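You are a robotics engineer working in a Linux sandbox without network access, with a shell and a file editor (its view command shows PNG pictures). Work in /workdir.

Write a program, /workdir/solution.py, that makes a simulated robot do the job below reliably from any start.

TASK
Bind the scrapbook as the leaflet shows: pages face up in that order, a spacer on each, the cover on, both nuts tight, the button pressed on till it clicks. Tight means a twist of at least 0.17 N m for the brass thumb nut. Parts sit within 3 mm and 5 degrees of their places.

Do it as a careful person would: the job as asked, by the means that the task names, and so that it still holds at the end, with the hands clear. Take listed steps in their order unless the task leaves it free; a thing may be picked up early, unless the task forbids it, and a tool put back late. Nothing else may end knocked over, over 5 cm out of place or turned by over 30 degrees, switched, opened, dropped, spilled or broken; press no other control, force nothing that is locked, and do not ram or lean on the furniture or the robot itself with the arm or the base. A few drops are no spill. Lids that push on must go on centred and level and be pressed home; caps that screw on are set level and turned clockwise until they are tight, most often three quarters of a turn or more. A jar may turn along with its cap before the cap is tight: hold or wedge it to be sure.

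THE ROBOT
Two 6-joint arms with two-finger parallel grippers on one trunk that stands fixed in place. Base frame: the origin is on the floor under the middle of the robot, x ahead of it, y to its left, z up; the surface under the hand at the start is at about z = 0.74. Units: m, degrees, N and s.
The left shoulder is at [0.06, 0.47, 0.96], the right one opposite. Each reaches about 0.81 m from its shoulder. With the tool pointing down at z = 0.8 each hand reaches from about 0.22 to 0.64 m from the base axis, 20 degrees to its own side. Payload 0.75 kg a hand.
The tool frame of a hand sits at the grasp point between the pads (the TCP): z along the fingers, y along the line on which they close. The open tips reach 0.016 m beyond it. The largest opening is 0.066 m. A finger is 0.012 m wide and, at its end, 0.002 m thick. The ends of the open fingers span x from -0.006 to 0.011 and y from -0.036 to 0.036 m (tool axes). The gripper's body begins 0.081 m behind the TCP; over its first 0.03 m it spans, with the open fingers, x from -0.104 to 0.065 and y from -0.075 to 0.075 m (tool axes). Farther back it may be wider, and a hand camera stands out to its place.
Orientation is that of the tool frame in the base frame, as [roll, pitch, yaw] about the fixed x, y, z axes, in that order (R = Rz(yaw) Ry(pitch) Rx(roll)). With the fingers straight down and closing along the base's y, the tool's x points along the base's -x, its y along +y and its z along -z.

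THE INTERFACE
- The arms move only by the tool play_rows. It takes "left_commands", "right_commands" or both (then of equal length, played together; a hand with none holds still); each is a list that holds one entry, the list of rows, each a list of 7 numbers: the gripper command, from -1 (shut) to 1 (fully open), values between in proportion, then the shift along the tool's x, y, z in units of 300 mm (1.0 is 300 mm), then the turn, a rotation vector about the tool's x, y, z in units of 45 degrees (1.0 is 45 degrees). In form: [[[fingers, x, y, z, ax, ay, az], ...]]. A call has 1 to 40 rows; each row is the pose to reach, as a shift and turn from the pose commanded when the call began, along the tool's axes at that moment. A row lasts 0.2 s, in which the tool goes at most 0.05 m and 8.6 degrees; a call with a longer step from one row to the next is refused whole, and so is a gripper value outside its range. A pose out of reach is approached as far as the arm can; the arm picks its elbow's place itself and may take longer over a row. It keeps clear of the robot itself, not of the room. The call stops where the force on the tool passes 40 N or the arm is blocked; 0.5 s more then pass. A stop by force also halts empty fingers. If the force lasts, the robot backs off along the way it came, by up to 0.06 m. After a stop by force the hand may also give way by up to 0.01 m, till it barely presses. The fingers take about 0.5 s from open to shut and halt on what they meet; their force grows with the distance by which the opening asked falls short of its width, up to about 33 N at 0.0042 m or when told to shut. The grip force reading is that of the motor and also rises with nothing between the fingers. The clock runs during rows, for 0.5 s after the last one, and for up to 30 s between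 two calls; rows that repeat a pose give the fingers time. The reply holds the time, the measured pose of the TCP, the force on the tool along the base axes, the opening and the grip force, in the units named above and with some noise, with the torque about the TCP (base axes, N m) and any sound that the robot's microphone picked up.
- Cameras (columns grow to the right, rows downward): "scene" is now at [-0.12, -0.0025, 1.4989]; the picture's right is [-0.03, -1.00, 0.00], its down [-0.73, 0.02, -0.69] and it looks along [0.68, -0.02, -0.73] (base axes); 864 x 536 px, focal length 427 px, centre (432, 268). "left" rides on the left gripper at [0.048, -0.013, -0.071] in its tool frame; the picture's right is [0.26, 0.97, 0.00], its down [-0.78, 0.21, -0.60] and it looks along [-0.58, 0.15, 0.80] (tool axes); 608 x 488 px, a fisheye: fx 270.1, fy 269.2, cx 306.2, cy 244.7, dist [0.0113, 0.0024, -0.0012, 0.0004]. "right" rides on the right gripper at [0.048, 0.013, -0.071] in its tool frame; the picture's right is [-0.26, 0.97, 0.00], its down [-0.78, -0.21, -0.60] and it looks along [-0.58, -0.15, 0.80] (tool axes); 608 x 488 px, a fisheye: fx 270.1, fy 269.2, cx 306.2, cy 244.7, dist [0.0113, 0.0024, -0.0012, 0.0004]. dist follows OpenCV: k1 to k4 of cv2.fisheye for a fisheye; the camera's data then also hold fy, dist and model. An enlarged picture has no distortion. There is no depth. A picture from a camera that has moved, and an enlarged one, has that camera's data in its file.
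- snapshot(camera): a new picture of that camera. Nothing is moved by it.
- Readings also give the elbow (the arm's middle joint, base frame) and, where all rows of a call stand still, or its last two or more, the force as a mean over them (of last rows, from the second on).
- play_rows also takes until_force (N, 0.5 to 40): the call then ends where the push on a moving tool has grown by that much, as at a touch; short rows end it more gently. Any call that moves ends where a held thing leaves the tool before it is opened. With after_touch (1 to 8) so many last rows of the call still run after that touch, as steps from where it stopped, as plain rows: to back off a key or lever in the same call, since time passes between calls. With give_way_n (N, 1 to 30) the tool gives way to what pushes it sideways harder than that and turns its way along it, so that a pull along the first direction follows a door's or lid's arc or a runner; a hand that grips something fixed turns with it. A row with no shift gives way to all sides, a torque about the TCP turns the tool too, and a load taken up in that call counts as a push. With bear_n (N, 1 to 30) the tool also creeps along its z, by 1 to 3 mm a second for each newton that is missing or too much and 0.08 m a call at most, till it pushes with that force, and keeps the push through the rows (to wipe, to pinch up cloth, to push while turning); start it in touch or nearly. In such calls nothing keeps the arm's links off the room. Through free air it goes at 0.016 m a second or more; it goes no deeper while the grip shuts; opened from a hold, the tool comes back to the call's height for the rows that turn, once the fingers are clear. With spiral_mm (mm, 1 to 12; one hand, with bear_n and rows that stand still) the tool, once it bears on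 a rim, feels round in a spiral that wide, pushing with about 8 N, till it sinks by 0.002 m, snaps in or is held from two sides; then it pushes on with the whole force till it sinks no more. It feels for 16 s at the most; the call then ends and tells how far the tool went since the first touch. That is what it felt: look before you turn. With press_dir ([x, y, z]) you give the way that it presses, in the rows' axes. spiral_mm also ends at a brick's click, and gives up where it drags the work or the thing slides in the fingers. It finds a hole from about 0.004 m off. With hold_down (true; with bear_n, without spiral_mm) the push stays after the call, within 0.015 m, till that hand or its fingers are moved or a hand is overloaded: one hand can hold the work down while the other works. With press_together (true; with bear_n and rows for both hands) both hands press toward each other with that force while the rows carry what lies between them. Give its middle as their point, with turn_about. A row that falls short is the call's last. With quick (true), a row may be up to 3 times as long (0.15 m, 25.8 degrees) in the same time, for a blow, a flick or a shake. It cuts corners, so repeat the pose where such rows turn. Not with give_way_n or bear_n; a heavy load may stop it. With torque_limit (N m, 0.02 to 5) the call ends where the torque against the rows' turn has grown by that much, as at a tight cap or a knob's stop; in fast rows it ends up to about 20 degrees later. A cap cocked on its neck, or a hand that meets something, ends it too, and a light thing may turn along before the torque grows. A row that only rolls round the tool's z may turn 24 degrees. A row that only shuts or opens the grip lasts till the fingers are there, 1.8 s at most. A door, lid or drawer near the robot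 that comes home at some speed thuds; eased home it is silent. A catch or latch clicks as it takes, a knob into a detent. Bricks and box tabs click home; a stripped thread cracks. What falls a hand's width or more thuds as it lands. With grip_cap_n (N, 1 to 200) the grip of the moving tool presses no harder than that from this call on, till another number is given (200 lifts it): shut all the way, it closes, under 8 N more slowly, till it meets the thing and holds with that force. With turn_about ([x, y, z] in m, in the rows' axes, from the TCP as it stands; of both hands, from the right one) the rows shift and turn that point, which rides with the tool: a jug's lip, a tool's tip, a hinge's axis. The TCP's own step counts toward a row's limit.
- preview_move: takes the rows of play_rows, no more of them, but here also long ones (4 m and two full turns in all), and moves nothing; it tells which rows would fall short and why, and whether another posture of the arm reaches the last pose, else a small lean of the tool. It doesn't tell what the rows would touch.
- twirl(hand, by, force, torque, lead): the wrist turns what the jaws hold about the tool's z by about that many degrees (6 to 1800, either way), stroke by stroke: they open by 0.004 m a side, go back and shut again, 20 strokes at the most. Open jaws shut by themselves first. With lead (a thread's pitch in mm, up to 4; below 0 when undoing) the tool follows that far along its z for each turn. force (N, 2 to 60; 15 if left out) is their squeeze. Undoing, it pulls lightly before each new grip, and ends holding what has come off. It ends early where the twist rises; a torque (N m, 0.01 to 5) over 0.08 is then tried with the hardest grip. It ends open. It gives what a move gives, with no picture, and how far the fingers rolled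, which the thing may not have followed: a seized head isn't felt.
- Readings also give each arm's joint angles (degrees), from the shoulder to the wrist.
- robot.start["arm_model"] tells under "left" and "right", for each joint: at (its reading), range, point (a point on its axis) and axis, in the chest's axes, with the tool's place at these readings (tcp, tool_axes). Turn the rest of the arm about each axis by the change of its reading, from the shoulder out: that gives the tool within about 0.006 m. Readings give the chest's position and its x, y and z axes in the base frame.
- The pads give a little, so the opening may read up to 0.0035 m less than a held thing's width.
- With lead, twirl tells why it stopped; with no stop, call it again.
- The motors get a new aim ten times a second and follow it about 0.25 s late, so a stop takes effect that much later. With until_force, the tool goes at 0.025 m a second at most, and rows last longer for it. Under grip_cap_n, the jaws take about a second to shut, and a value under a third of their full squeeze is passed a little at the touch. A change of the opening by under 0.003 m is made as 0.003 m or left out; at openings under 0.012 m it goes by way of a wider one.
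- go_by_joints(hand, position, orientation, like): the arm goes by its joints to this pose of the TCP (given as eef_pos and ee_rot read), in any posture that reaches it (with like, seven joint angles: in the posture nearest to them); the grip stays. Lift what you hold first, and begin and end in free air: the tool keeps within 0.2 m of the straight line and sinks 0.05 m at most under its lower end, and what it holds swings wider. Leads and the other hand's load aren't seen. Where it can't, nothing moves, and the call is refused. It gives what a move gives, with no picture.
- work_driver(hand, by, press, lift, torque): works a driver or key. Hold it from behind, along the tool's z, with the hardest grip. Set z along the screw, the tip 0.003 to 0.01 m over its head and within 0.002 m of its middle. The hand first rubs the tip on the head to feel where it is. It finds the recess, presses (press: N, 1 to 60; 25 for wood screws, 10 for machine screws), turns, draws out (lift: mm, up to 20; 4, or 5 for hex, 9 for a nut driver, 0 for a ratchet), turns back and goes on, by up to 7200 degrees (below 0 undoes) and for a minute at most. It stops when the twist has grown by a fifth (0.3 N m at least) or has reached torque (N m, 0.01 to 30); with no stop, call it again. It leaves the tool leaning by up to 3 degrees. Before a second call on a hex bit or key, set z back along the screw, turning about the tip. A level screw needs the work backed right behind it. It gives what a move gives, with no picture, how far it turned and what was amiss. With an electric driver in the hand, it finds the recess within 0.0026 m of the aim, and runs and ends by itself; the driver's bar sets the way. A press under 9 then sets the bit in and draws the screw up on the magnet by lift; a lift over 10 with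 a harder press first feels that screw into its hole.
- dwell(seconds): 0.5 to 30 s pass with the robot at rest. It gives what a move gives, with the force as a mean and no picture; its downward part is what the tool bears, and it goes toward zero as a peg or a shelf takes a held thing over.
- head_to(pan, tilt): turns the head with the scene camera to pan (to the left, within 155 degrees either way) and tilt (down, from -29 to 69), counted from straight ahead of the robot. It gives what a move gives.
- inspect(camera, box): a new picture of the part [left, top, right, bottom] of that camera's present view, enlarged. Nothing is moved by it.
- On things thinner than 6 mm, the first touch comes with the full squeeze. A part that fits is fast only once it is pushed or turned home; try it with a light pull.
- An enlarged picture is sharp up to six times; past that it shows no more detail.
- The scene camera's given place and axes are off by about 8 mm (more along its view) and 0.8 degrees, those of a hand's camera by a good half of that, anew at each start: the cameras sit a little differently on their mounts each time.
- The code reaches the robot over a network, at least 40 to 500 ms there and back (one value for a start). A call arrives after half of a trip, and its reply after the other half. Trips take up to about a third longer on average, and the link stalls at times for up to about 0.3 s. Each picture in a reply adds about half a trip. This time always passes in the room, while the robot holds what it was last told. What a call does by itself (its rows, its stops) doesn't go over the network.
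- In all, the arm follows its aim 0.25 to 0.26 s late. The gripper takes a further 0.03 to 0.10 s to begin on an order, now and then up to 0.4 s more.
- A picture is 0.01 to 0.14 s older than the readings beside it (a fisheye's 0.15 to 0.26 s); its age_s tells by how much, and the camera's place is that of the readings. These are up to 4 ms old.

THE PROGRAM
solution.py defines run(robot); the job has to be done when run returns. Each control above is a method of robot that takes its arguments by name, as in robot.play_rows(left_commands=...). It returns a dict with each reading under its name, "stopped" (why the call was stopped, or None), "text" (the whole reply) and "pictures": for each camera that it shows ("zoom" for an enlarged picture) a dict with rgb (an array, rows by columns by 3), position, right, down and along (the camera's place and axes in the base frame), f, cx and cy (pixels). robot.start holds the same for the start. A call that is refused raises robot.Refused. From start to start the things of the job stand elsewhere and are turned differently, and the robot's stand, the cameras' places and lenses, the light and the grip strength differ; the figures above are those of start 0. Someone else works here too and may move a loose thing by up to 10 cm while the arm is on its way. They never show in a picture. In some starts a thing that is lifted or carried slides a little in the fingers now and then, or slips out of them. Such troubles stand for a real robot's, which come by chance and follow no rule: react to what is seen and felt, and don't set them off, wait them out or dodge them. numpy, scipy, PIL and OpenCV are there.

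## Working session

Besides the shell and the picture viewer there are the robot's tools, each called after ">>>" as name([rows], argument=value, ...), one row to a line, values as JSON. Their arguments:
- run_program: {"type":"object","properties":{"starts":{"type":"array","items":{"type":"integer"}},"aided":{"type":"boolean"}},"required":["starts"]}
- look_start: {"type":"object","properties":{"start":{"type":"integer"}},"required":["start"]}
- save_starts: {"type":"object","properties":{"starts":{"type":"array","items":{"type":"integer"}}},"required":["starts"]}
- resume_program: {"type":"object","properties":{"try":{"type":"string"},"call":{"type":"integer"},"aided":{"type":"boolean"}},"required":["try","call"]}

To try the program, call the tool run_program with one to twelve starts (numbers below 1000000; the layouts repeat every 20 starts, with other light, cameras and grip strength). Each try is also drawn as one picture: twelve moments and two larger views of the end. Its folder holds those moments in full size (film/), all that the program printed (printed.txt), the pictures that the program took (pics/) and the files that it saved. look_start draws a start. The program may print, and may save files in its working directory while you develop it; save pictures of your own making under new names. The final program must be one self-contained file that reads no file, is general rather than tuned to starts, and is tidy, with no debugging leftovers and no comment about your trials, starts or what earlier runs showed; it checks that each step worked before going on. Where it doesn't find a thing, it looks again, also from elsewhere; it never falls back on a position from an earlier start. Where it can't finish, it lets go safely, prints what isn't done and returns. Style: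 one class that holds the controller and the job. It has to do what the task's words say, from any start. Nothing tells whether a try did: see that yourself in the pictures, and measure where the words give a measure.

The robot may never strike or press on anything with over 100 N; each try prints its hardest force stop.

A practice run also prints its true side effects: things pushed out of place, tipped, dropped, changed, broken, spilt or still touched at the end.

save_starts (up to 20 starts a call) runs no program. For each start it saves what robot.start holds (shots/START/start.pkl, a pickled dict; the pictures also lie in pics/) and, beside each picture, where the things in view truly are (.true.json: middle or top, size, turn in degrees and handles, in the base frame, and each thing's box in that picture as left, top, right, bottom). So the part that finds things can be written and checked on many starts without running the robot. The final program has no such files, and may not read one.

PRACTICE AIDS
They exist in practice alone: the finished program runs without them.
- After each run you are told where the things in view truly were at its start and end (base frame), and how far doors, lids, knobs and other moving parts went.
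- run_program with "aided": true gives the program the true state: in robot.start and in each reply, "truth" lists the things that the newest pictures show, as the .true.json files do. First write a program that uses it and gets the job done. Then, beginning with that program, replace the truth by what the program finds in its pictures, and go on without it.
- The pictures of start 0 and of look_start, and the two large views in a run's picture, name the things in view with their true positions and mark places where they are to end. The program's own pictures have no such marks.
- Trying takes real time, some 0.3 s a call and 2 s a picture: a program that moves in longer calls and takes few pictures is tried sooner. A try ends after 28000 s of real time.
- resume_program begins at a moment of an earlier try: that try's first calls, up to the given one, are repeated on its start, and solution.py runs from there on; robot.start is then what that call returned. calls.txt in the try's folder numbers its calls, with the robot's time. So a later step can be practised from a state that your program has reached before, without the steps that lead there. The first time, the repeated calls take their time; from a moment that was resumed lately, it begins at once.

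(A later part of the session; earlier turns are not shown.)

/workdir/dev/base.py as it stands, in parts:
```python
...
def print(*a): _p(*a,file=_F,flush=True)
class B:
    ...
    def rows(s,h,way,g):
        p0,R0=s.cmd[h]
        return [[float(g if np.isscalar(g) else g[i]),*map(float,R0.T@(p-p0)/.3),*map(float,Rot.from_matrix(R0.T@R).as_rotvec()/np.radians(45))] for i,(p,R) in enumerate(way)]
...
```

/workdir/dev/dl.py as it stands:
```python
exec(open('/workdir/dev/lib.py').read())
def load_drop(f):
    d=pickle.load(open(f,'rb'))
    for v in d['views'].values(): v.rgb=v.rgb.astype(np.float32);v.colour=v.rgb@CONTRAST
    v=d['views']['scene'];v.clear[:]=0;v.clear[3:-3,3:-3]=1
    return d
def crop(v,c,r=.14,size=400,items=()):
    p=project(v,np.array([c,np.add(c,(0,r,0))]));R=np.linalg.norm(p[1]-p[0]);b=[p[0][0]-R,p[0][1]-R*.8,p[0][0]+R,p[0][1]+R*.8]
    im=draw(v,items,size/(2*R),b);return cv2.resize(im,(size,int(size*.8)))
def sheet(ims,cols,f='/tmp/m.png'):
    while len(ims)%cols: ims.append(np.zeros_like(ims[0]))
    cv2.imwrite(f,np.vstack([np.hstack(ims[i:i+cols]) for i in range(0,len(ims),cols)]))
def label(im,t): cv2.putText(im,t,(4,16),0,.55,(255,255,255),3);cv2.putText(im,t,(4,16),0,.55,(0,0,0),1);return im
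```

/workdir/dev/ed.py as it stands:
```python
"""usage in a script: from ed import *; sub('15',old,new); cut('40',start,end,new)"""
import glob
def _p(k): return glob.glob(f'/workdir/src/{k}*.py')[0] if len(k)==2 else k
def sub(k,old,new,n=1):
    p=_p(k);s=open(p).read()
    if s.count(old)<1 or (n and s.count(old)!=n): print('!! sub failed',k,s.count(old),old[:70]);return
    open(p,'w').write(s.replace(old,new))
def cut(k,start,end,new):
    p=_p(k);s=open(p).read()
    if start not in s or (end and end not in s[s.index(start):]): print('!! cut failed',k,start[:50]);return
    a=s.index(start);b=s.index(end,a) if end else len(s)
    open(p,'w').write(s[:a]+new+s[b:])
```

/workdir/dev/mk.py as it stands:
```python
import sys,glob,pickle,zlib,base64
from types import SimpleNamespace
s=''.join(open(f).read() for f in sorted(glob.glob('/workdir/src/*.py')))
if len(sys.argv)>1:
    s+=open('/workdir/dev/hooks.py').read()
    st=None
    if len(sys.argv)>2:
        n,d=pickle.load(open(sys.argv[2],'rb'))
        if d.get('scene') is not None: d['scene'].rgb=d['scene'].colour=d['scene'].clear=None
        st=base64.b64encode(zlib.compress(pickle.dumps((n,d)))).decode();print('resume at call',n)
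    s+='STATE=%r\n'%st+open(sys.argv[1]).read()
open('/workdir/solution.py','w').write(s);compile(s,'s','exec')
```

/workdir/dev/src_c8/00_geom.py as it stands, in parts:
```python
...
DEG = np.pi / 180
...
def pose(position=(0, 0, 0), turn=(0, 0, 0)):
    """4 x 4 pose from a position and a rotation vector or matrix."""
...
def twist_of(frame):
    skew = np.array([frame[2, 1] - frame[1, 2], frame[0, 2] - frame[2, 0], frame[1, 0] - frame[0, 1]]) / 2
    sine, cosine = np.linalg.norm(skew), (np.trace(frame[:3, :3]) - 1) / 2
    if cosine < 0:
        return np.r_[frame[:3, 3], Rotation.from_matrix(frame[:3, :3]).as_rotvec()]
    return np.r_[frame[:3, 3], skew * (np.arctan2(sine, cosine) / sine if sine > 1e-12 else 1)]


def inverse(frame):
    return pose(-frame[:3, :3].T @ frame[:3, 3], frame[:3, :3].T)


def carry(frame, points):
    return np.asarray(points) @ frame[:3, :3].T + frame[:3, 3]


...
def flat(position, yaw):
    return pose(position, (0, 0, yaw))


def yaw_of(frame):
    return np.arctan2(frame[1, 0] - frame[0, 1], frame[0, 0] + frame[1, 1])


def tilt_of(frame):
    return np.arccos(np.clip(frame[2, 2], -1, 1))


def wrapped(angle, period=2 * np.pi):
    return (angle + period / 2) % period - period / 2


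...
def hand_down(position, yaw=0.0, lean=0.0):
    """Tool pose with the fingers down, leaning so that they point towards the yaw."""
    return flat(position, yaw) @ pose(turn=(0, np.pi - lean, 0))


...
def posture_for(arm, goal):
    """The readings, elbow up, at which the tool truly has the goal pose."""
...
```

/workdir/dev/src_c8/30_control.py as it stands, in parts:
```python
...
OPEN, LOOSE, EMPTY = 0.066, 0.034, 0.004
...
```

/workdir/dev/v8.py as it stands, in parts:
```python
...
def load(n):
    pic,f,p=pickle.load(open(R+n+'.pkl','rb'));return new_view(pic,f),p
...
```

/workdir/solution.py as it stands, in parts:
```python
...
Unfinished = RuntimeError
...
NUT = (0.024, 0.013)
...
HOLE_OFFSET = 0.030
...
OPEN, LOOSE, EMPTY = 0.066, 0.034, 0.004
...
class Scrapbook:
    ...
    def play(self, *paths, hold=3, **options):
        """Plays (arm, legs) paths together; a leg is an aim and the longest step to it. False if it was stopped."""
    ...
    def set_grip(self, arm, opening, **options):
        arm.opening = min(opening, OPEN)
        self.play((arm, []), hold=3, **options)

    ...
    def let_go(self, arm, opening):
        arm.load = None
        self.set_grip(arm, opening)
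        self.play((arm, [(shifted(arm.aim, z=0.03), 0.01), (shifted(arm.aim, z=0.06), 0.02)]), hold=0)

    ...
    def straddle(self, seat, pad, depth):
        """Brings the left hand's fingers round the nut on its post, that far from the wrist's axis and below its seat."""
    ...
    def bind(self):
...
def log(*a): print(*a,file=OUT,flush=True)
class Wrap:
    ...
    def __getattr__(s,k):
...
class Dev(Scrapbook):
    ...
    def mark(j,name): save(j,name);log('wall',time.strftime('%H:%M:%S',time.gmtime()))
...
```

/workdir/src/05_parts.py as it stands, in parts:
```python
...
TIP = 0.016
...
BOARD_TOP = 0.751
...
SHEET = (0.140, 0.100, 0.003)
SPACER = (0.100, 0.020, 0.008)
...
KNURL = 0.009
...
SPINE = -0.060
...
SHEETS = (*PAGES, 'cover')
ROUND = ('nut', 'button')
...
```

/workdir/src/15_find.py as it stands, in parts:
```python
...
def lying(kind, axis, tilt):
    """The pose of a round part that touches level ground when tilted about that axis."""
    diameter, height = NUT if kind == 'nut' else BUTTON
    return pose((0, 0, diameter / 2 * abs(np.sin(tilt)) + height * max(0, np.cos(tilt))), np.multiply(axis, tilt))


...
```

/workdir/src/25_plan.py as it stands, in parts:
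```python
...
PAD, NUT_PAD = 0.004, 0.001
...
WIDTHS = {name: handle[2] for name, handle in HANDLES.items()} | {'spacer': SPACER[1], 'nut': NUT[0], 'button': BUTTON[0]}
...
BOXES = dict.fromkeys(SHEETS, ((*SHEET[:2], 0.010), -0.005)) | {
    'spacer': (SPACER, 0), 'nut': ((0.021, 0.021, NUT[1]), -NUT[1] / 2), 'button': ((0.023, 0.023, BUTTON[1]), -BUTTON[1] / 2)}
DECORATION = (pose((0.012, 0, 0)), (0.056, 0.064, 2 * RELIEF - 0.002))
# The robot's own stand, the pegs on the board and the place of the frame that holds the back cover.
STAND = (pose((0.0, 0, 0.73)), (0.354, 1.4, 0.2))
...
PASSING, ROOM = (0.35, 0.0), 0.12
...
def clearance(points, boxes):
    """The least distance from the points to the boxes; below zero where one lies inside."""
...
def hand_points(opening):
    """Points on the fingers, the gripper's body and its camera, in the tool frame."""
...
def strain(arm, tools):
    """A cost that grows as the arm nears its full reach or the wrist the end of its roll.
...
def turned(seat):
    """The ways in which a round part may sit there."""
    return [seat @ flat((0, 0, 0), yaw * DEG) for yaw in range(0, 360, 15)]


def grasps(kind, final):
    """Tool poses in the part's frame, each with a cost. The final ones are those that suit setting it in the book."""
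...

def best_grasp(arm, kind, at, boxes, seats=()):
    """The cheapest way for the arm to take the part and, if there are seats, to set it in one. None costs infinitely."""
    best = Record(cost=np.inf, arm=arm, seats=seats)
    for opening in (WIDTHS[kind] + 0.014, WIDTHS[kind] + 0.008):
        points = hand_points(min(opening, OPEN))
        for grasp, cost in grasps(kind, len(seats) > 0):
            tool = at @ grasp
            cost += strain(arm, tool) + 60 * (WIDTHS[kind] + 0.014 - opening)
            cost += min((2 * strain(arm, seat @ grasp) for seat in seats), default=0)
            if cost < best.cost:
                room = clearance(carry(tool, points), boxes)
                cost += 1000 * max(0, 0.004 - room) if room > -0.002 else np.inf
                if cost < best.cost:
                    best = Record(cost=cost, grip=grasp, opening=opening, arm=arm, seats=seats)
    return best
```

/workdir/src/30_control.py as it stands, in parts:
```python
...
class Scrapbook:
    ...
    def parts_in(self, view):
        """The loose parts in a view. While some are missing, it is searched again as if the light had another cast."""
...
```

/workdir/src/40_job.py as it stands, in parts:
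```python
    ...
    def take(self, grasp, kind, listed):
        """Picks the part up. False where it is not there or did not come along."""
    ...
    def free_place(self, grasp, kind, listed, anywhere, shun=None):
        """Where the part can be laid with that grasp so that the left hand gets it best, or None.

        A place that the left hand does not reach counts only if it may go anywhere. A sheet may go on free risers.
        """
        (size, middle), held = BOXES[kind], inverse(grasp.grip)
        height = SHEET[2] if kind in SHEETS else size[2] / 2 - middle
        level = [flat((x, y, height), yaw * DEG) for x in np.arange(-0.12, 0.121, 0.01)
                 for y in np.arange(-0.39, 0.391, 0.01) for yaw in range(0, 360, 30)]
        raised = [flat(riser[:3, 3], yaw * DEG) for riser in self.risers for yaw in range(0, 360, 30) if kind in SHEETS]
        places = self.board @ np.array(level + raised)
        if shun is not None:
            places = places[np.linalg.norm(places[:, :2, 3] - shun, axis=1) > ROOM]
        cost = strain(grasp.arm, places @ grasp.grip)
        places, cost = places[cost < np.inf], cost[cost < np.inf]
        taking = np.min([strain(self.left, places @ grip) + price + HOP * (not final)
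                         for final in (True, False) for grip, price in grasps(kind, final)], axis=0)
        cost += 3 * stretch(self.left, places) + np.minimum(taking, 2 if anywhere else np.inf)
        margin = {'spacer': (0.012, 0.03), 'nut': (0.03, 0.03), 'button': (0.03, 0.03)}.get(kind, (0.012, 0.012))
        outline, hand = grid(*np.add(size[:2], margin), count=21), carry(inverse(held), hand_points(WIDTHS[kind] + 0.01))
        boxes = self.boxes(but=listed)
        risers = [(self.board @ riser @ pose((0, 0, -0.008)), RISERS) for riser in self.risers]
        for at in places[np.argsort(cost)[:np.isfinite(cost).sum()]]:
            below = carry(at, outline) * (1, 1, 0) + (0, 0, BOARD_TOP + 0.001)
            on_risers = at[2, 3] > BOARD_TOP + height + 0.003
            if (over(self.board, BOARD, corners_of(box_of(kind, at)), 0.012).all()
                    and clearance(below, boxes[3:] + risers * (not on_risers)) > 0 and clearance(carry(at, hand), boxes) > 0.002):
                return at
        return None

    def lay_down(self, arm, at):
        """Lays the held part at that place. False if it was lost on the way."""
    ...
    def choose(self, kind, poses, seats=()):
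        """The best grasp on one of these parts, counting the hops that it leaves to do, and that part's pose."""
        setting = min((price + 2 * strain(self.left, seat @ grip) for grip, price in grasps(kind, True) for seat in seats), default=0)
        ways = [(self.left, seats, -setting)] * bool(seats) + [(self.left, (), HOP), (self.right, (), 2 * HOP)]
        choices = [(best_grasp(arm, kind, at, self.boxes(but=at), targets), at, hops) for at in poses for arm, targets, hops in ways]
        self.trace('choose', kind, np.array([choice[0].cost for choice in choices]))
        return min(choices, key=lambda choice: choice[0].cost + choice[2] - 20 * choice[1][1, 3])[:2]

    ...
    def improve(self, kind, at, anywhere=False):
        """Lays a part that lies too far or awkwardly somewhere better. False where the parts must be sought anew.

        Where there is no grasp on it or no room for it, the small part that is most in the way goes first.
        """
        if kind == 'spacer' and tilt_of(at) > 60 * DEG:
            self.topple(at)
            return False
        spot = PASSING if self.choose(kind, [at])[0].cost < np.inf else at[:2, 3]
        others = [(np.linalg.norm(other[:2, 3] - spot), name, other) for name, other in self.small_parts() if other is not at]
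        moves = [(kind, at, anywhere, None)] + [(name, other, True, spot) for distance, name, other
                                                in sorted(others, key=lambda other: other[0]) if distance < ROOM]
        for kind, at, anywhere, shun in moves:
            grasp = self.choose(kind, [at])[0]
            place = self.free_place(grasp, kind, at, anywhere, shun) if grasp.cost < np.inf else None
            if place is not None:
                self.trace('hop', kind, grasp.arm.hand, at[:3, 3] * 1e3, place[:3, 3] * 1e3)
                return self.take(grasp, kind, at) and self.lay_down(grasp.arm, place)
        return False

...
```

```bash
cd /workdir; PYTHONPATH=dev python3 - <<'E'
from ed import *
sub('25','''# The robot's own stand,''','''# For each lean of the tool on a round part, the tilt at which it can be laid down: an upset one is turned by quarters.
LAYING = {0: 0, 35: 0, 55: 15, -45: -10, 145: 100, 90: 90, -90: -90, 115: 90, -115: -90, 180: 180, 160: 180, -160: -180}
UPSET = 40 * DEG
# The robot's own stand,''')
cut('25','def best_grasp(','\0','') if 0 else None
cut('25','def best_grasp(','','''def righting_grasps():
    """Tool poses on a round part that is upset, each with a cost."""
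    return [(hand_down((0, 0, -KNURL / 2), yaw * DEG, lean * DEG) @ pose((-PAD, 0, (0.001 if abs(lean) > 130 else 0.004) - TIP)),
             abs(tilt) / 20) for lean, tilt in LAYING.items() for yaw in range(0, 360, 15) if tilt]


def rest_for(kind, grip):
    """The pose over level ground at which a part that is held with that grip is let go."""
    if kind not in ROUND:
        return pose((0, 0, SPACER[2] / 2 if kind == 'spacer' else SHEET[2]))
    lean = min(LAYING, key=lambda lean: abs(wrapped(lean * DEG - np.arctan2(-grip[2, 0], -grip[2, 2]))))
    return lying(kind, grip[:3, 1] * (1, 1, 0) / np.linalg.norm(grip[:2, 1]), LAYING[lean] * DEG)


def best_grasp(arm, kind, at, boxes, seats=()):
    """The cheapest way for the arm to take the part and, if there are seats, to set it in one. None costs infinitely."""
    best = Record(cost=np.inf, arm=arm, seats=seats)
    upset = kind in ROUND and tilt_of(at) > UPSET and not seats
    for opening in (WIDTHS[kind] + 0.014, WIDTHS[kind] + 0.008):
        points = hand_points(min(opening, OPEN))
        for grasp, cost in righting_grasps() if upset else grasps(kind, len(seats) > 0):
            tool = at @ grasp
            cost += strain(arm, tool) + 60 * (WIDTHS[kind] + 0.014 - opening) + 10 * abs(tool[2, 1]) * upset
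            cost += min((2 * strain(arm, seat @ grasp) for seat in seats), default=0)
            if cost < best.cost and tool[2, 2] < -0.5:
                room = clearance(carry(tool, points), boxes)
                cost += 1000 * max(0, 0.004 - room) if room > -0.002 else np.inf
                if cost < best.cost:
                    best = Record(cost=cost, grip=grasp, opening=opening, arm=arm, seats=seats)
    return best
''')
cut('40','        (size, middle), held = BOXES[kind]','        if shun is not None','''        size, rest = BOXES[kind][0], rest_for(kind, grasp.grip)
        level = [flat((x, y, 0), yaw * DEG) @ rest for x in np.arange(-0.12, 0.121, 0.01)
                 for y in np.arange(-0.39, 0.391, 0.01) for yaw in range(0, 360, 30)]
        raised = [flat(riser[:3, 3], yaw * DEG) for riser in self.risers for yaw in range(0, 360, 30) if kind in SHEETS]
        places = self.board @ np.array(level + raised)
''')
sub('40','carry(inverse(held), hand_points(WIDTHS[kind] + 0.01))','carry(grasp.grip, hand_points(WIDTHS[kind] + 0.01))')
sub('40','''            below = carry(at, outline) * (1, 1, 0) + (0, 0, BOARD_TOP + 0.001)
            on_risers = at[2, 3] > BOARD_TOP + height + 0.003
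''','''            below = carry(flat((*at[:2, 3], BOARD_TOP + 0.001), yaw_of(at)), outline)
            on_risers = at[2, 3] > BOARD_TOP + rest[2, 3] + 0.003
''')
sub('40','''                return self.take(grasp, kind, at) and self.lay_down(grasp.arm, place)''','''                return self.take(grasp, kind, at) and self.lay_down(grasp.arm, place) and tilt_of(place) < DEG''')
sub('40','''        moves = [(kind, at, anywhere, None)] + [(name, other, True, spot) for distance, name, other
                                                in sorted(others, key=lambda other: other[0]) if distance < ROOM]''','''        moves = [(kind, at, anywhere or tilt_of(at) > UPSET, None)]
        moves += [(name, other, True, spot) for distance, name, other in sorted(others, key=lambda other: other[0]) if distance < ROOM]''')
E
cat > dev/v25.py <<'E'
"""planner on upset round parts"""
exec(open('/workdir/dev/dl.py').read())
from multiprocessing import Pool
def one(f):
    d=load_drop(f);j=Scrapbook.__new__(Scrapbook);vars(j).update(d['state']);k=d['kind'];j.face=j.stack-.008
    j.parts=j.parts_in(d['views']['scene']);out=''
    for at in list(j.parts[k]):
        if tilt_of(at)<.2: continue
        out+='\n%s %s'%(f[14:-4],k)
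        for hop in range(4):
            seats=turned(j.book@pose((SPINE,.03,.072)));g,_=j.choose(k,[at],seats);out+=' | %s t%.0f'%((at[:3,3]*1e3).round(),tilt_of(at)/DEG)
            if g.cost==np.inf: out+=' NOGRASP';break
            if g.seats: out+=' final';break
            g=j.choose(k,[at])[0];t0=time.process_time();p=j.free_place(g,k,at,True)
            if p is None: out+=' NOPLACE';break
            out+=' %s c%.1f lean %.0f->%.0f q%s->%s %.0fs'%(g.arm.hand[0],g.cost,180-tilt_of(at@g.grip)/DEG,180-tilt_of(p@g.grip)/DEG,(posture_for(g.arm,at@g.grip)/DEG)[3:].round(),(posture_for(g.arm,p@g.grip)/DEG)[3:].round(),time.process_time()-t0)
            t=round(tilt_of(p)/DEG/90)*90;ax=(p@g.grip)[:3,1];sg=np.sign(twist_of(rest_for(k,g.grip))[3:]@g.grip[:3,1]) or 1
            new=flat((*p[:2,3],BOARD_TOP),np.arctan2(ax[1],ax[0]))@lying(k,(1,0,0),sg*t*DEG);j.parts[k]=[new if a is at else a for a in j.parts[k]];at=new
    return out
if __name__=='__main__':
    F=[f for f in sorted(glob.glob('runs/036_start*/drop*.pkl')) if pickle.load(open(f,'rb'))['kind'] in ROUND]
    for o in Pool(2).imap(one,F): print(o,end='',flush=True)
E
time python3 dev/v25.py
```

```text
85/drop339 nut | [491. 209. 789.] t180 l c9.1 lean 0->0 q[ 3. 64. 31.]->[  3.  38. -13.] 3s | [308. 215. 751.] t180 l c5.2 lean 35->45 q[-3. 84. -7.]->[  63.   55. -143.] 1s | [309. 195. 763.] t90 l c1.4 lean 45->35 q[-33.  75. 147.]->[-3. 84. -7.] 0s | [308. 215. 764.] t0 final
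85/drop405 nut | [492. 209. 788.] t180 l c9.0 lean 20->20 q[-8. 33. 28.]->[  43.   31. -103.] 2s | [308. 215. 751.] t180 l c5.2 lean 35->45 q[-3. 84. -7.]->[  53.   63. -139.] 2s | [309. 165. 763.] t90 l c1.2 lean 45->35 q[-40.  70. 142.]->[-3. 84. -7.] 0s | [308. 215. 764.] t0 final
85/drop470 nut | [487. 208. 793.] t90 l c3.9 lean 45->35 q[-72.  37. 118.]->[-3. 84. -7.] 0s | [308. 215. 764.] t0 final
86/drop191 nut | [602. 250. 750.] t90 l c8.1 lean 0->0 q[-0. 71. 28.]->[ -0.  34. -48.] 1s | [314. 233. 763.] t90 l c0.9 lean 35->40 q[-20.  71. -25.]->[-93.  33. 150.] 1s | [314. 233. 764.] t0 final
86/drop235 button | [405. 161. 751.] t180 l c5.5 lean 35->45 q[-27.  80. -43.]->[-75.  44. 150.] 1s | [314. 233. 764.] t90 l c2.0 lean 45->35 q[  29.   76. -155.]->[ 6. 80.  6.] 0s | [314. 223. 761.] t0 final
86/drop334 button | [454. 152. 770.] t180 l c5.5 lean 35->45 q[-33.  76. -57.]->[  60.   52. -144.] 1s | [314. 183. 764.] t90 l c1.4 lean 45->35 q[-36.  74. 145.]->[ 6. 80.  6.] 0s | [314. 223. 761.] t0 final
86/drop356 nut | [537. -42. 783.] t47 l c11.0 lean 44->0 q[-41.  43.  73.]->[ 0. 34. 57.] 1s | [314. 233. 763.] t90 l c2.0 lean 45->35 q[  29.   76. -156.]->[ -7.  80. -10.] 0s | [314. 223. 764.] t0 final
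88/drop304 nut | [540. 255. 751.] t180 l c6.0 lean 35->45 q[42. 62. 63.]->[-77.  45. 154.] 1s | [332. 237. 763.] t90 l c1.7 lean 45->35 q[  30.   78. -155.]->[-5. 82. -9.] 0s | [331. 217. 764.] t0 final
88/drop344 button | [435. 152. 764.] t90 l c3.6 lean 47->35 q[-74.  44. 111.]->[13. 78. 14.] 0s | [332. 237. 761.] t0 final
88/drop379 nut | [526. 253. 757.] t160 l c9.8 lean 39->20 q[40. 75. 51.]->[ -4.  61. -11.] 1s | [332. 237. 751.] t180 l c5.2 lean 35->45 q[ -6.  79. -10.]->[  90.   43. -156.] 1s | [332. 237. 763.] t90 l c0.9 lean 35->40 q[-20.  71. -24.]->[-97.  34. 155.] 1s | [332. 237. 764.] t0 final
91/drop307 button | [402. 137. 751.] t180 l c5.7 lean 35->45 q[-31.  78. -58.]->[  59.   57. -149.] 1s | [313. 180. 764.] t90 l c1.4 lean 45->35 q[-36.  77. 137.]->[ -6.  86. -17.] 1s | [313. 210. 761.] t0 final
91/drop329 nut | [503. 266. 763.] t90 l c0.7 lean 45->35 q[  69.   47. -132.]->[ -6.  86. -17.] 1s | [313. 210. 764.] t0 final
91/drop397 button | [416. 144. 751.] t180 l c7.9 lean 35->45 q[-45.  55. -71.]->[  59.   57. -149.] 1s | [313. 180. 764.] t90 l c1.4 lean 45->35 q[-36.  77. 137.]->[ -6.  86. -17.] 1s | [313. 210. 761.] t0 final
91/drop420 nut | [506. 255. 757.] t146 l c10.7 lean 9->45 q[   8.   48. -152.]->[  71.   50. -155.] 1s | [313. 220. 763.] t90 l c1.0 lean 35->40 q[-27.  70. -39.]->[-103.   31.  139.] 1s | [443. 440. 764.] t0 final
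95/drop340 nut | [493. 216. 802.] t180 l c7.0 lean 35->45 q[-41.  61. -65.]->[-73.  47. 150.] 1s | [327. 216. 763.] t90 l c1.6 lean 45->35 q[  29.   79. -150.]->[-6. 85. -6.] 1s | [327. 206. 764.] t0 final
95/drop340 nut | [478. 190. 806.] t157 l c6.2 lean 12->45 q[ 12.  52. 116.]->[-62.  53. 145.] 1s | [445. 407. 763.] t90 l c1.2 lean 35->40 q[30. 67. 39.]->[-94.  32. 145.] 1s | [455. 407. 764.] t0 final
95/drop543 nut | [506. 178. 785.] t180 l c5.8 lean 35->45 q[-39.  65. -66.]->[-50.  64. 139.] 1s | [481. 406. 763.] t90 l c1.2 lean 45->35 q[  42.   71. -137.]->[-7. 88. -7.] 1s | [343. 195. 764.] t0 final
95/drop543 nut | [528. 271. 767.] t41 l c1.1 lean 14->40 q[ 16.  50. -80.]->[-90.  32. 141.] 1s | [471. 396. 764.] t0 final
99/drop360 nut | [489. 213. 791.] t180 l c8.1 lean 35->45 q[24. 93. 48.]->[  58.   54. -139.] 1s | [441. 532. 763.] t90 l c1.5 lean 35->40 q[-33.  66. -34.]->[-97.  34. 156.] 1s | [315. 225. 764.] t0 final
real	1m56.972s
user	3m45.776s
sys	0m1.328s
```

```bash
cd /workdir; cat > dev/g2.py <<'E'
import hashlib
def nuts_truth(j): return sorted([x for x in j.robot.truth if 'nut' in x['name'] and x['centre'][2]>.8],key=lambda x:x['centre'][0])
class Dropper(Wrap):
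    drop=None
    def play_rows(s,**kw):
        if s.drop and 'left_commands' in kw:
            s.drop[0]-=1
            if s.drop[0]<0:
                w=s.drop[1];s.drop=None;rows=kw['left_commands'][0];row=int(RNG.integers(0,max(1,min(len(rows)-2,30))))
                while len(rows)<row+8: rows.append(list(rows[-1]))
                for r in rows[row:row+4]: r[0]=2*min(w+.008,OPEN)/OPEN-1
                log('DROP',s.n+1,'row',row,'of',len(rows))
        return Wrap.__getattr__(s,'play_rows')(**kw)
class Test(Dev):
    def slip_over(j,tips,depth):
        k=j.left.load.kind;done=j.__dict__.setdefault('dropped',[]);key=(k,j.wanted[k])
        if key not in done:
            done.append(key)
            if RNG.random()<ODDS.get(k,ODDS['sheet']): j.robot.drop=[int(RNG.choice([0,0,1,1,1,2,3,4,6])),WIDTHS[k]];log('will drop',k)
        ok=Dev.slip_over(j,tips,depth);j.robot.drop=None;return ok
    def probe(j,i,seat,plan):
        arm,pad=j.left,pose((PAD/2,0,0));j.straddle(seat,.75*PAD)
        def tw(turn):
            j.play((arm,[(arm.aim@turn,1)]),hold=1);return -np.dot(j.reply['left_moment'],arm.read[:3,2])
        fr=np.mean([tw(pose(turn=(0,0,3*DEG))) for _ in range(3)]);j.set_grip(arm,0);out=''
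        for _ in range(plan):
            t=tw(pad@pose(turn=(0,0,4*DEG))@inverse(pad));N=nuts_truth(j);out+=' %.0f/%s'%((t-fr)*1e3,'%.0f'%N[i]['yaw'] if len(N)==2 else '?')
        log('PROBE',i,out,'sag %.1f'%(j.sag(seat)*1e3));j.let_go(arm,LOOSE)
    def press_button(j):
        Dev.press_button(j)
        seats=[j.book@pose((SPINE,y,j.stack+NUT[1])) for y in(-HOLE_OFFSET,HOLE_OFFSET)]
        for i in RNG.permutation(2): j.probe(i,seats[i],10)
    def survey(j):
        if j.robot.t>2300: raise Unfinished('time')
        return Dev.survey(j)
    def clear_up(j): pass
def run(robot):
    global RNG,ODDS
    h=int(hashlib.md5(robot.start['pictures']['scene']['rgb'].tobytes()).hexdigest(),16);RNG=np.random.default_rng(h%10**9)
    board=[x for x in robot.start['truth'] if 'board' in x['name']][0]['centre']
    ODDS=dict(sheet=.45,spacer=.12,nut=.35,button=.35)
    j=Test(Dropper(robot));j.bind();j.mark('end');log(j.faults)
E
python3 dev/mk.py dev/g2.py; python3 -m pyflakes solution.py 2>/dev/null | head; cp -r src dev/src_c9a
```

```text
(no output)
```

```bash
cd /workdir; cat dev/v12.py; python3 -c "import pyflakes" ; python3 - <<'E'
import ast,builtins
s=open('/workdir/solution.py').read();t=ast.parse(s)
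names={n.id for n in ast.walk(t) if isinstance(n,ast.Name) and isinstance(n.ctx,ast.Load)}
defs={n.id for n in ast.walk(t) if isinstance(n,ast.Name) and isinstance(n.ctx,ast.Store)}|{n.name for n in ast.walk(t) if isinstance(n,(ast.FunctionDef,ast.ClassDef))}|{n.arg for n in ast.walk(t) if isinstance(n,ast.arg)}|{(a.asname or a.name) for n in ast.walk(t) if isinstance(n,(ast.Import,ast.ImportFrom)) for a in n.names}
print(names-defs-set(dir(builtins)))
E
```

```text
exec(open('dev/lib.py').read())
class Fake(Scrapbook):
    def __init__(j,s):
        vars(j).update(vars(from_ckpt('runs/024_start43/stack.ckpt')));j.log=[]
        T=json.load(open(f'shots/{s}/pics/000_scene.true.json'))['things'];j.stack=.001
        c=[t for t in T if 'board' in t['name']][0]['centre'];j.board=flat((*c[:2],BOARD_TOP),0);j.book=j.board@FRAME
        j.wanted=dict.fromkeys(SHEETS,1)|{'spacer':5,'nut':2,'button':1};j.parts={k:[] for k in j.wanted}
        for a in j.arms.values(): a.errors[6:12]=0;a.errors[6]=SH;a.load=None
        for t in T:
            n=t['name'];p=np.array(t['centre'])
            for k in SHEETS:
                if n.startswith('black' if k=='cover' else k): j.parts[k].append(flat((*p[:2],.761),t['yaw']*DEG))
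            if 'spacer' in n:
                at=flat(p,(t['yaw']+90)*DEG);ti=t['tilt']%180
                if ti>25: at=min((at@pose(turn=(r*ti*DEG,0,0)) for r in (1,-1)),key=lambda a:a[0,2])
                elif ti: at=min((at@pose(turn=(0,r*ti*DEG,0)) for r in (1,-1)),key=lambda a:a[0,2])
                j.parts['spacer'].append(at)
            if 'nut' in n: j.parts['nut'].append(pose((*p[:2],.764)))
            if 'button' in n: j.parts['button'].append(pose((*p[:2],.761)))
        j.risers=[inverse(j.board)@j.parts[n][0] for n in SHEETS]
    def survey(j): j.log.append('SURVEY')
    def seek(j,k): raise Unfinished('seek '+k)
    def take(j,g,k,at):
        j.parts[k]=[o for o in j.parts[k] if o is not at];g.arm.load=Record(kind=k,held=inverse(g.grip),source=at)
        j.log.append(('%s:%s%.0f'%(g.arm.hand[0],k[:2],g.cost)) if not g.seats else '%s%.0f'%(k[:2].upper(),g.cost));return True
    def lay_down(j,a,at): j.parts[a.load.kind].append(at);return True
    def topple(j,at):
        j.log.append('topple');j.parts['spacer']=[o if o is not at else flat((at[0,3]+.014,at[1,3],.744),np.arctan2(at[1,0],at[0,0])) for o in j.parts['spacer']]
    def slide_board(j,ax,pl):
        d=np.zeros(3);d[ax]=pl-j.board[ax,3]
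        if abs(d[ax])<.015: return
        j.log.append('%s%+.0f'%('xy'[ax],d[ax]*1e3))
        def mv(at):
            if over(j.board,BOARD,at[:3,3]): return shifted(at,*d)
            return flat((*at[:2,3],.744),np.arctan2(at[1,0],at[0,0])) if tilt_of(at)<60*DEG else at
        j.parts={k:[mv(a) for a in v] for k,v in j.parts.items()};j.board=shifted(j.board,*d);j.book=j.board@FRAME
SH=0
for s in map(int,sys.argv[1:]):
    j=Fake(s);home=j.board[:2,3].copy();t0=time.process_time()
    try:
        j.gather();j.slide_board(0,max(home[0]-.045,shoulder(j.left)[0]+.375));j.slide_board(1,.15)
        for k in [k for p in PAGES for k in (p,'spacer')]+['cover']:
            top=j.book@pose((0,0,j.stack))
            j.fetch(k,[top@flat((SPINE,0,.004),y) for y in (-np.pi/2,np.pi/2)] if k=='spacer' else [top@pose((0,0,.003))]);j.stack+=.008 if k=='spacer' else .003
        for y in (-.03,.03): j.fetch('nut',turned(j.book@pose((SPINE,y,j.stack+.013))))
        j.fetch('button',turned(j.book@pose((*STUD[:2],j.stack+.01))))
    except Unfinished as e: j.log.append('FAIL '+str(e))
    print(s,' '.join(j.log),'| %.0fs'%(time.process_time()-t0),flush=True)
{'trouble', 'e'}Traceback (most recent call last):
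  File "<string>", line 1, in <module>
    import pyflakes
ModuleNotFoundError: No module named 'pyflakes'
```

```bash
cd /workdir; sed -i 's/;j.stack=.001$/;j.stack=j.face=.001/; s/;j.stack+=.008 if k==.spacer. else .003/;j.stack+=.008 if k=="spacer" else .003;j.face=j.face if k=="spacer" else j.stack/' dev/v12.py; (python3 dev/v12.py 0 1 2 3 4 5 6 7 8 9 > /tmp/a.txt & python3 dev/v12.py 10 11 12 13 14 15 16 17 18 19 > /tmp/b.txt; wait); cat /tmp/a.txt /tmp/b.txt
```

```text
0 r:sp0 x+30 topple SURVEY r:sp0 x-30 y+120 GR1 SP0 RE1 SP0 BL2 SP1 l:bu0 r:ye2 YE1 SP3 PI2 r:sp0 SP0 r:co0 CO1 NU0 NU0 BU0 | 6s
1 r:sp0 l:sp2 x-45 y+170 GR1 SP0 RE1 SP0 BL2 SP3 r:ye2 YE1 r:sp0 SP0 PI3 r:sp0 SP0 r:co0 CO1 NU0 NU0 BU1 | 4s
2 x-45 y+170 GR1 SP0 RE1 SP3 BL2 r:sp0 SP0 r:ye2 YE1 r:sp0 SP0 PI3 r:sp1 SP0 r:co0 CO1 NU0 NU0 BU0 | 3s
3 r:sp0 r:sp1 x-45 y+120 GR1 SP0 RE1 SP1 BL2 SP3 r:ye2 l:ye1 YE1 r:sp0 SP0 PI3 r:sp0 SP0 r:co0 CO2 NU0 NU0 BU0 | 5s
4 r:sp0 x-45 y+170 GR1 SP0 RE1 SP0 BL2 SP0 r:ye2 YE1 SP7 PI3 r:sp0 SP0 r:co0 CO1 NU0 NU0 BU0 | 2s
5 r:sp0 l:sp1 x+30 l:sp0 x-30 y+120 GR1 SP0 RE1 SP0 BL2 SP0 r:ye2 YE2 SP0 PI2 r:sp0 SP0 r:co0 CO1 NU0 NU0 BU0 | 17s
6 l:sp2 y+120 GR1 SP0 RE1 SP0 BL2 r:sp0 SP0 r:ye2 YE1 r:sp0 SP0 PI2 r:sp0 SP0 r:co0 CO1 NU0 NU0 BU0 | 4s
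7 r:sp0 x-45 y+170 GR1 SP0 RE1 SP1 BL2 SP1 r:ye2 YE1 r:sp0 SP0 PI3 r:sp0 SP0 r:co0 CO1 NU0 NU0 BU0 | 2s
8 r:sp0 y+120 GR1 SP0 RE1 SP1 BL2 SP3 r:ye2 YE1 r:sp0 SP0 PI2 r:sp0 SP0 r:co0 CO1 NU0 NU0 BU0 | 3s
9 x-45 y+220 GR1 SP0 RE1 SP3 BL2 r:sp0 SP0 r:ye2 YE1 r:sp0 SP0 PI3 r:sp0 SP0 r:co0 CO1 NU0 NU0 BU0 | 3s
10 r:sp0 x-45 y+170 GR1 SP0 RE1 SP3 BL2 r:sp0 SP0 r:ye2 YE1 r:sp0 SP0 PI3 r:sp0 SP0 r:co0 CO1 NU0 NU0 BU0 | 3s
11 r:sp0 y+120 GR1 SP0 RE1 SP1 BL2 SP3 r:ye2 YE1 r:sp0 SP0 PI2 r:sp0 SP0 r:co0 CO1 NU0 NU0 BU0 | 3s
12 y+120 GR1 SP1 RE1 SP1 BL2 SP3 r:ye2 YE1 r:sp0 SP0 PI2 r:sp0 SP0 r:co0 CO1 NU0 NU0 BU0 | 2s
13 r:sp0 r:sp0 x-45 y+170 GR1 SP0 RE1 SP0 BL2 SP6 r:ye2 l:ye1 YE1 r:sp0 SP0 PI3 r:sp0 SP0 r:co0 CO1 NU0 NU0 BU0 | 5s
14 r:sp0 x-45 y+170 GR1 SP0 RE1 SP0 BL2 SP5 r:ye2 YE2 r:sp0 SP0 PI3 r:sp0 SP0 r:co0 CO1 NU0 NU0 BU0 | 3s
15 x+30 r:sp0 x-30 y+120 GR1 SP0 RE1 SP1 BL2 SP3 r:ye2 YE2 SP4 PI2 r:sp0 SP0 r:co0 CO1 NU0 NU0 BU0 | 3s
16 r:sp0 x-45 y+170 GR1 SP0 RE1 SP1 BL2 SP5 r:ye2 l:ye1 YE1 r:sp0 SP0 PI3 r:sp0 SP0 r:co0 CO1 NU0 NU0 BU0 | 4s
17 l:sp1 x-45 y+120 GR1 SP0 RE1 SP0 BL2 SP3 r:ye2 YE1 r:sp0 SP0 PI3 r:sp0 SP0 r:co0 CO1 NU0 NU0 BU0 | 4s
18 l:sp0 y+120 GR1 SP1 RE1 SP3 BL2 r:sp0 SP0 r:ye2 YE1 r:sp0 SP0 PI2 r:sp0 SP0 r:co0 CO1 NU0 NU0 BU0 | 5s
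19 y+120 GR1 SP0 RE1 SP3 BL2 r:sp0 SP0 r:ye2 YE1 r:sp0 SP0 PI2 r:sp0 SP0 r:co0 CO1 NU0 NU0 BU0 | 3s
```

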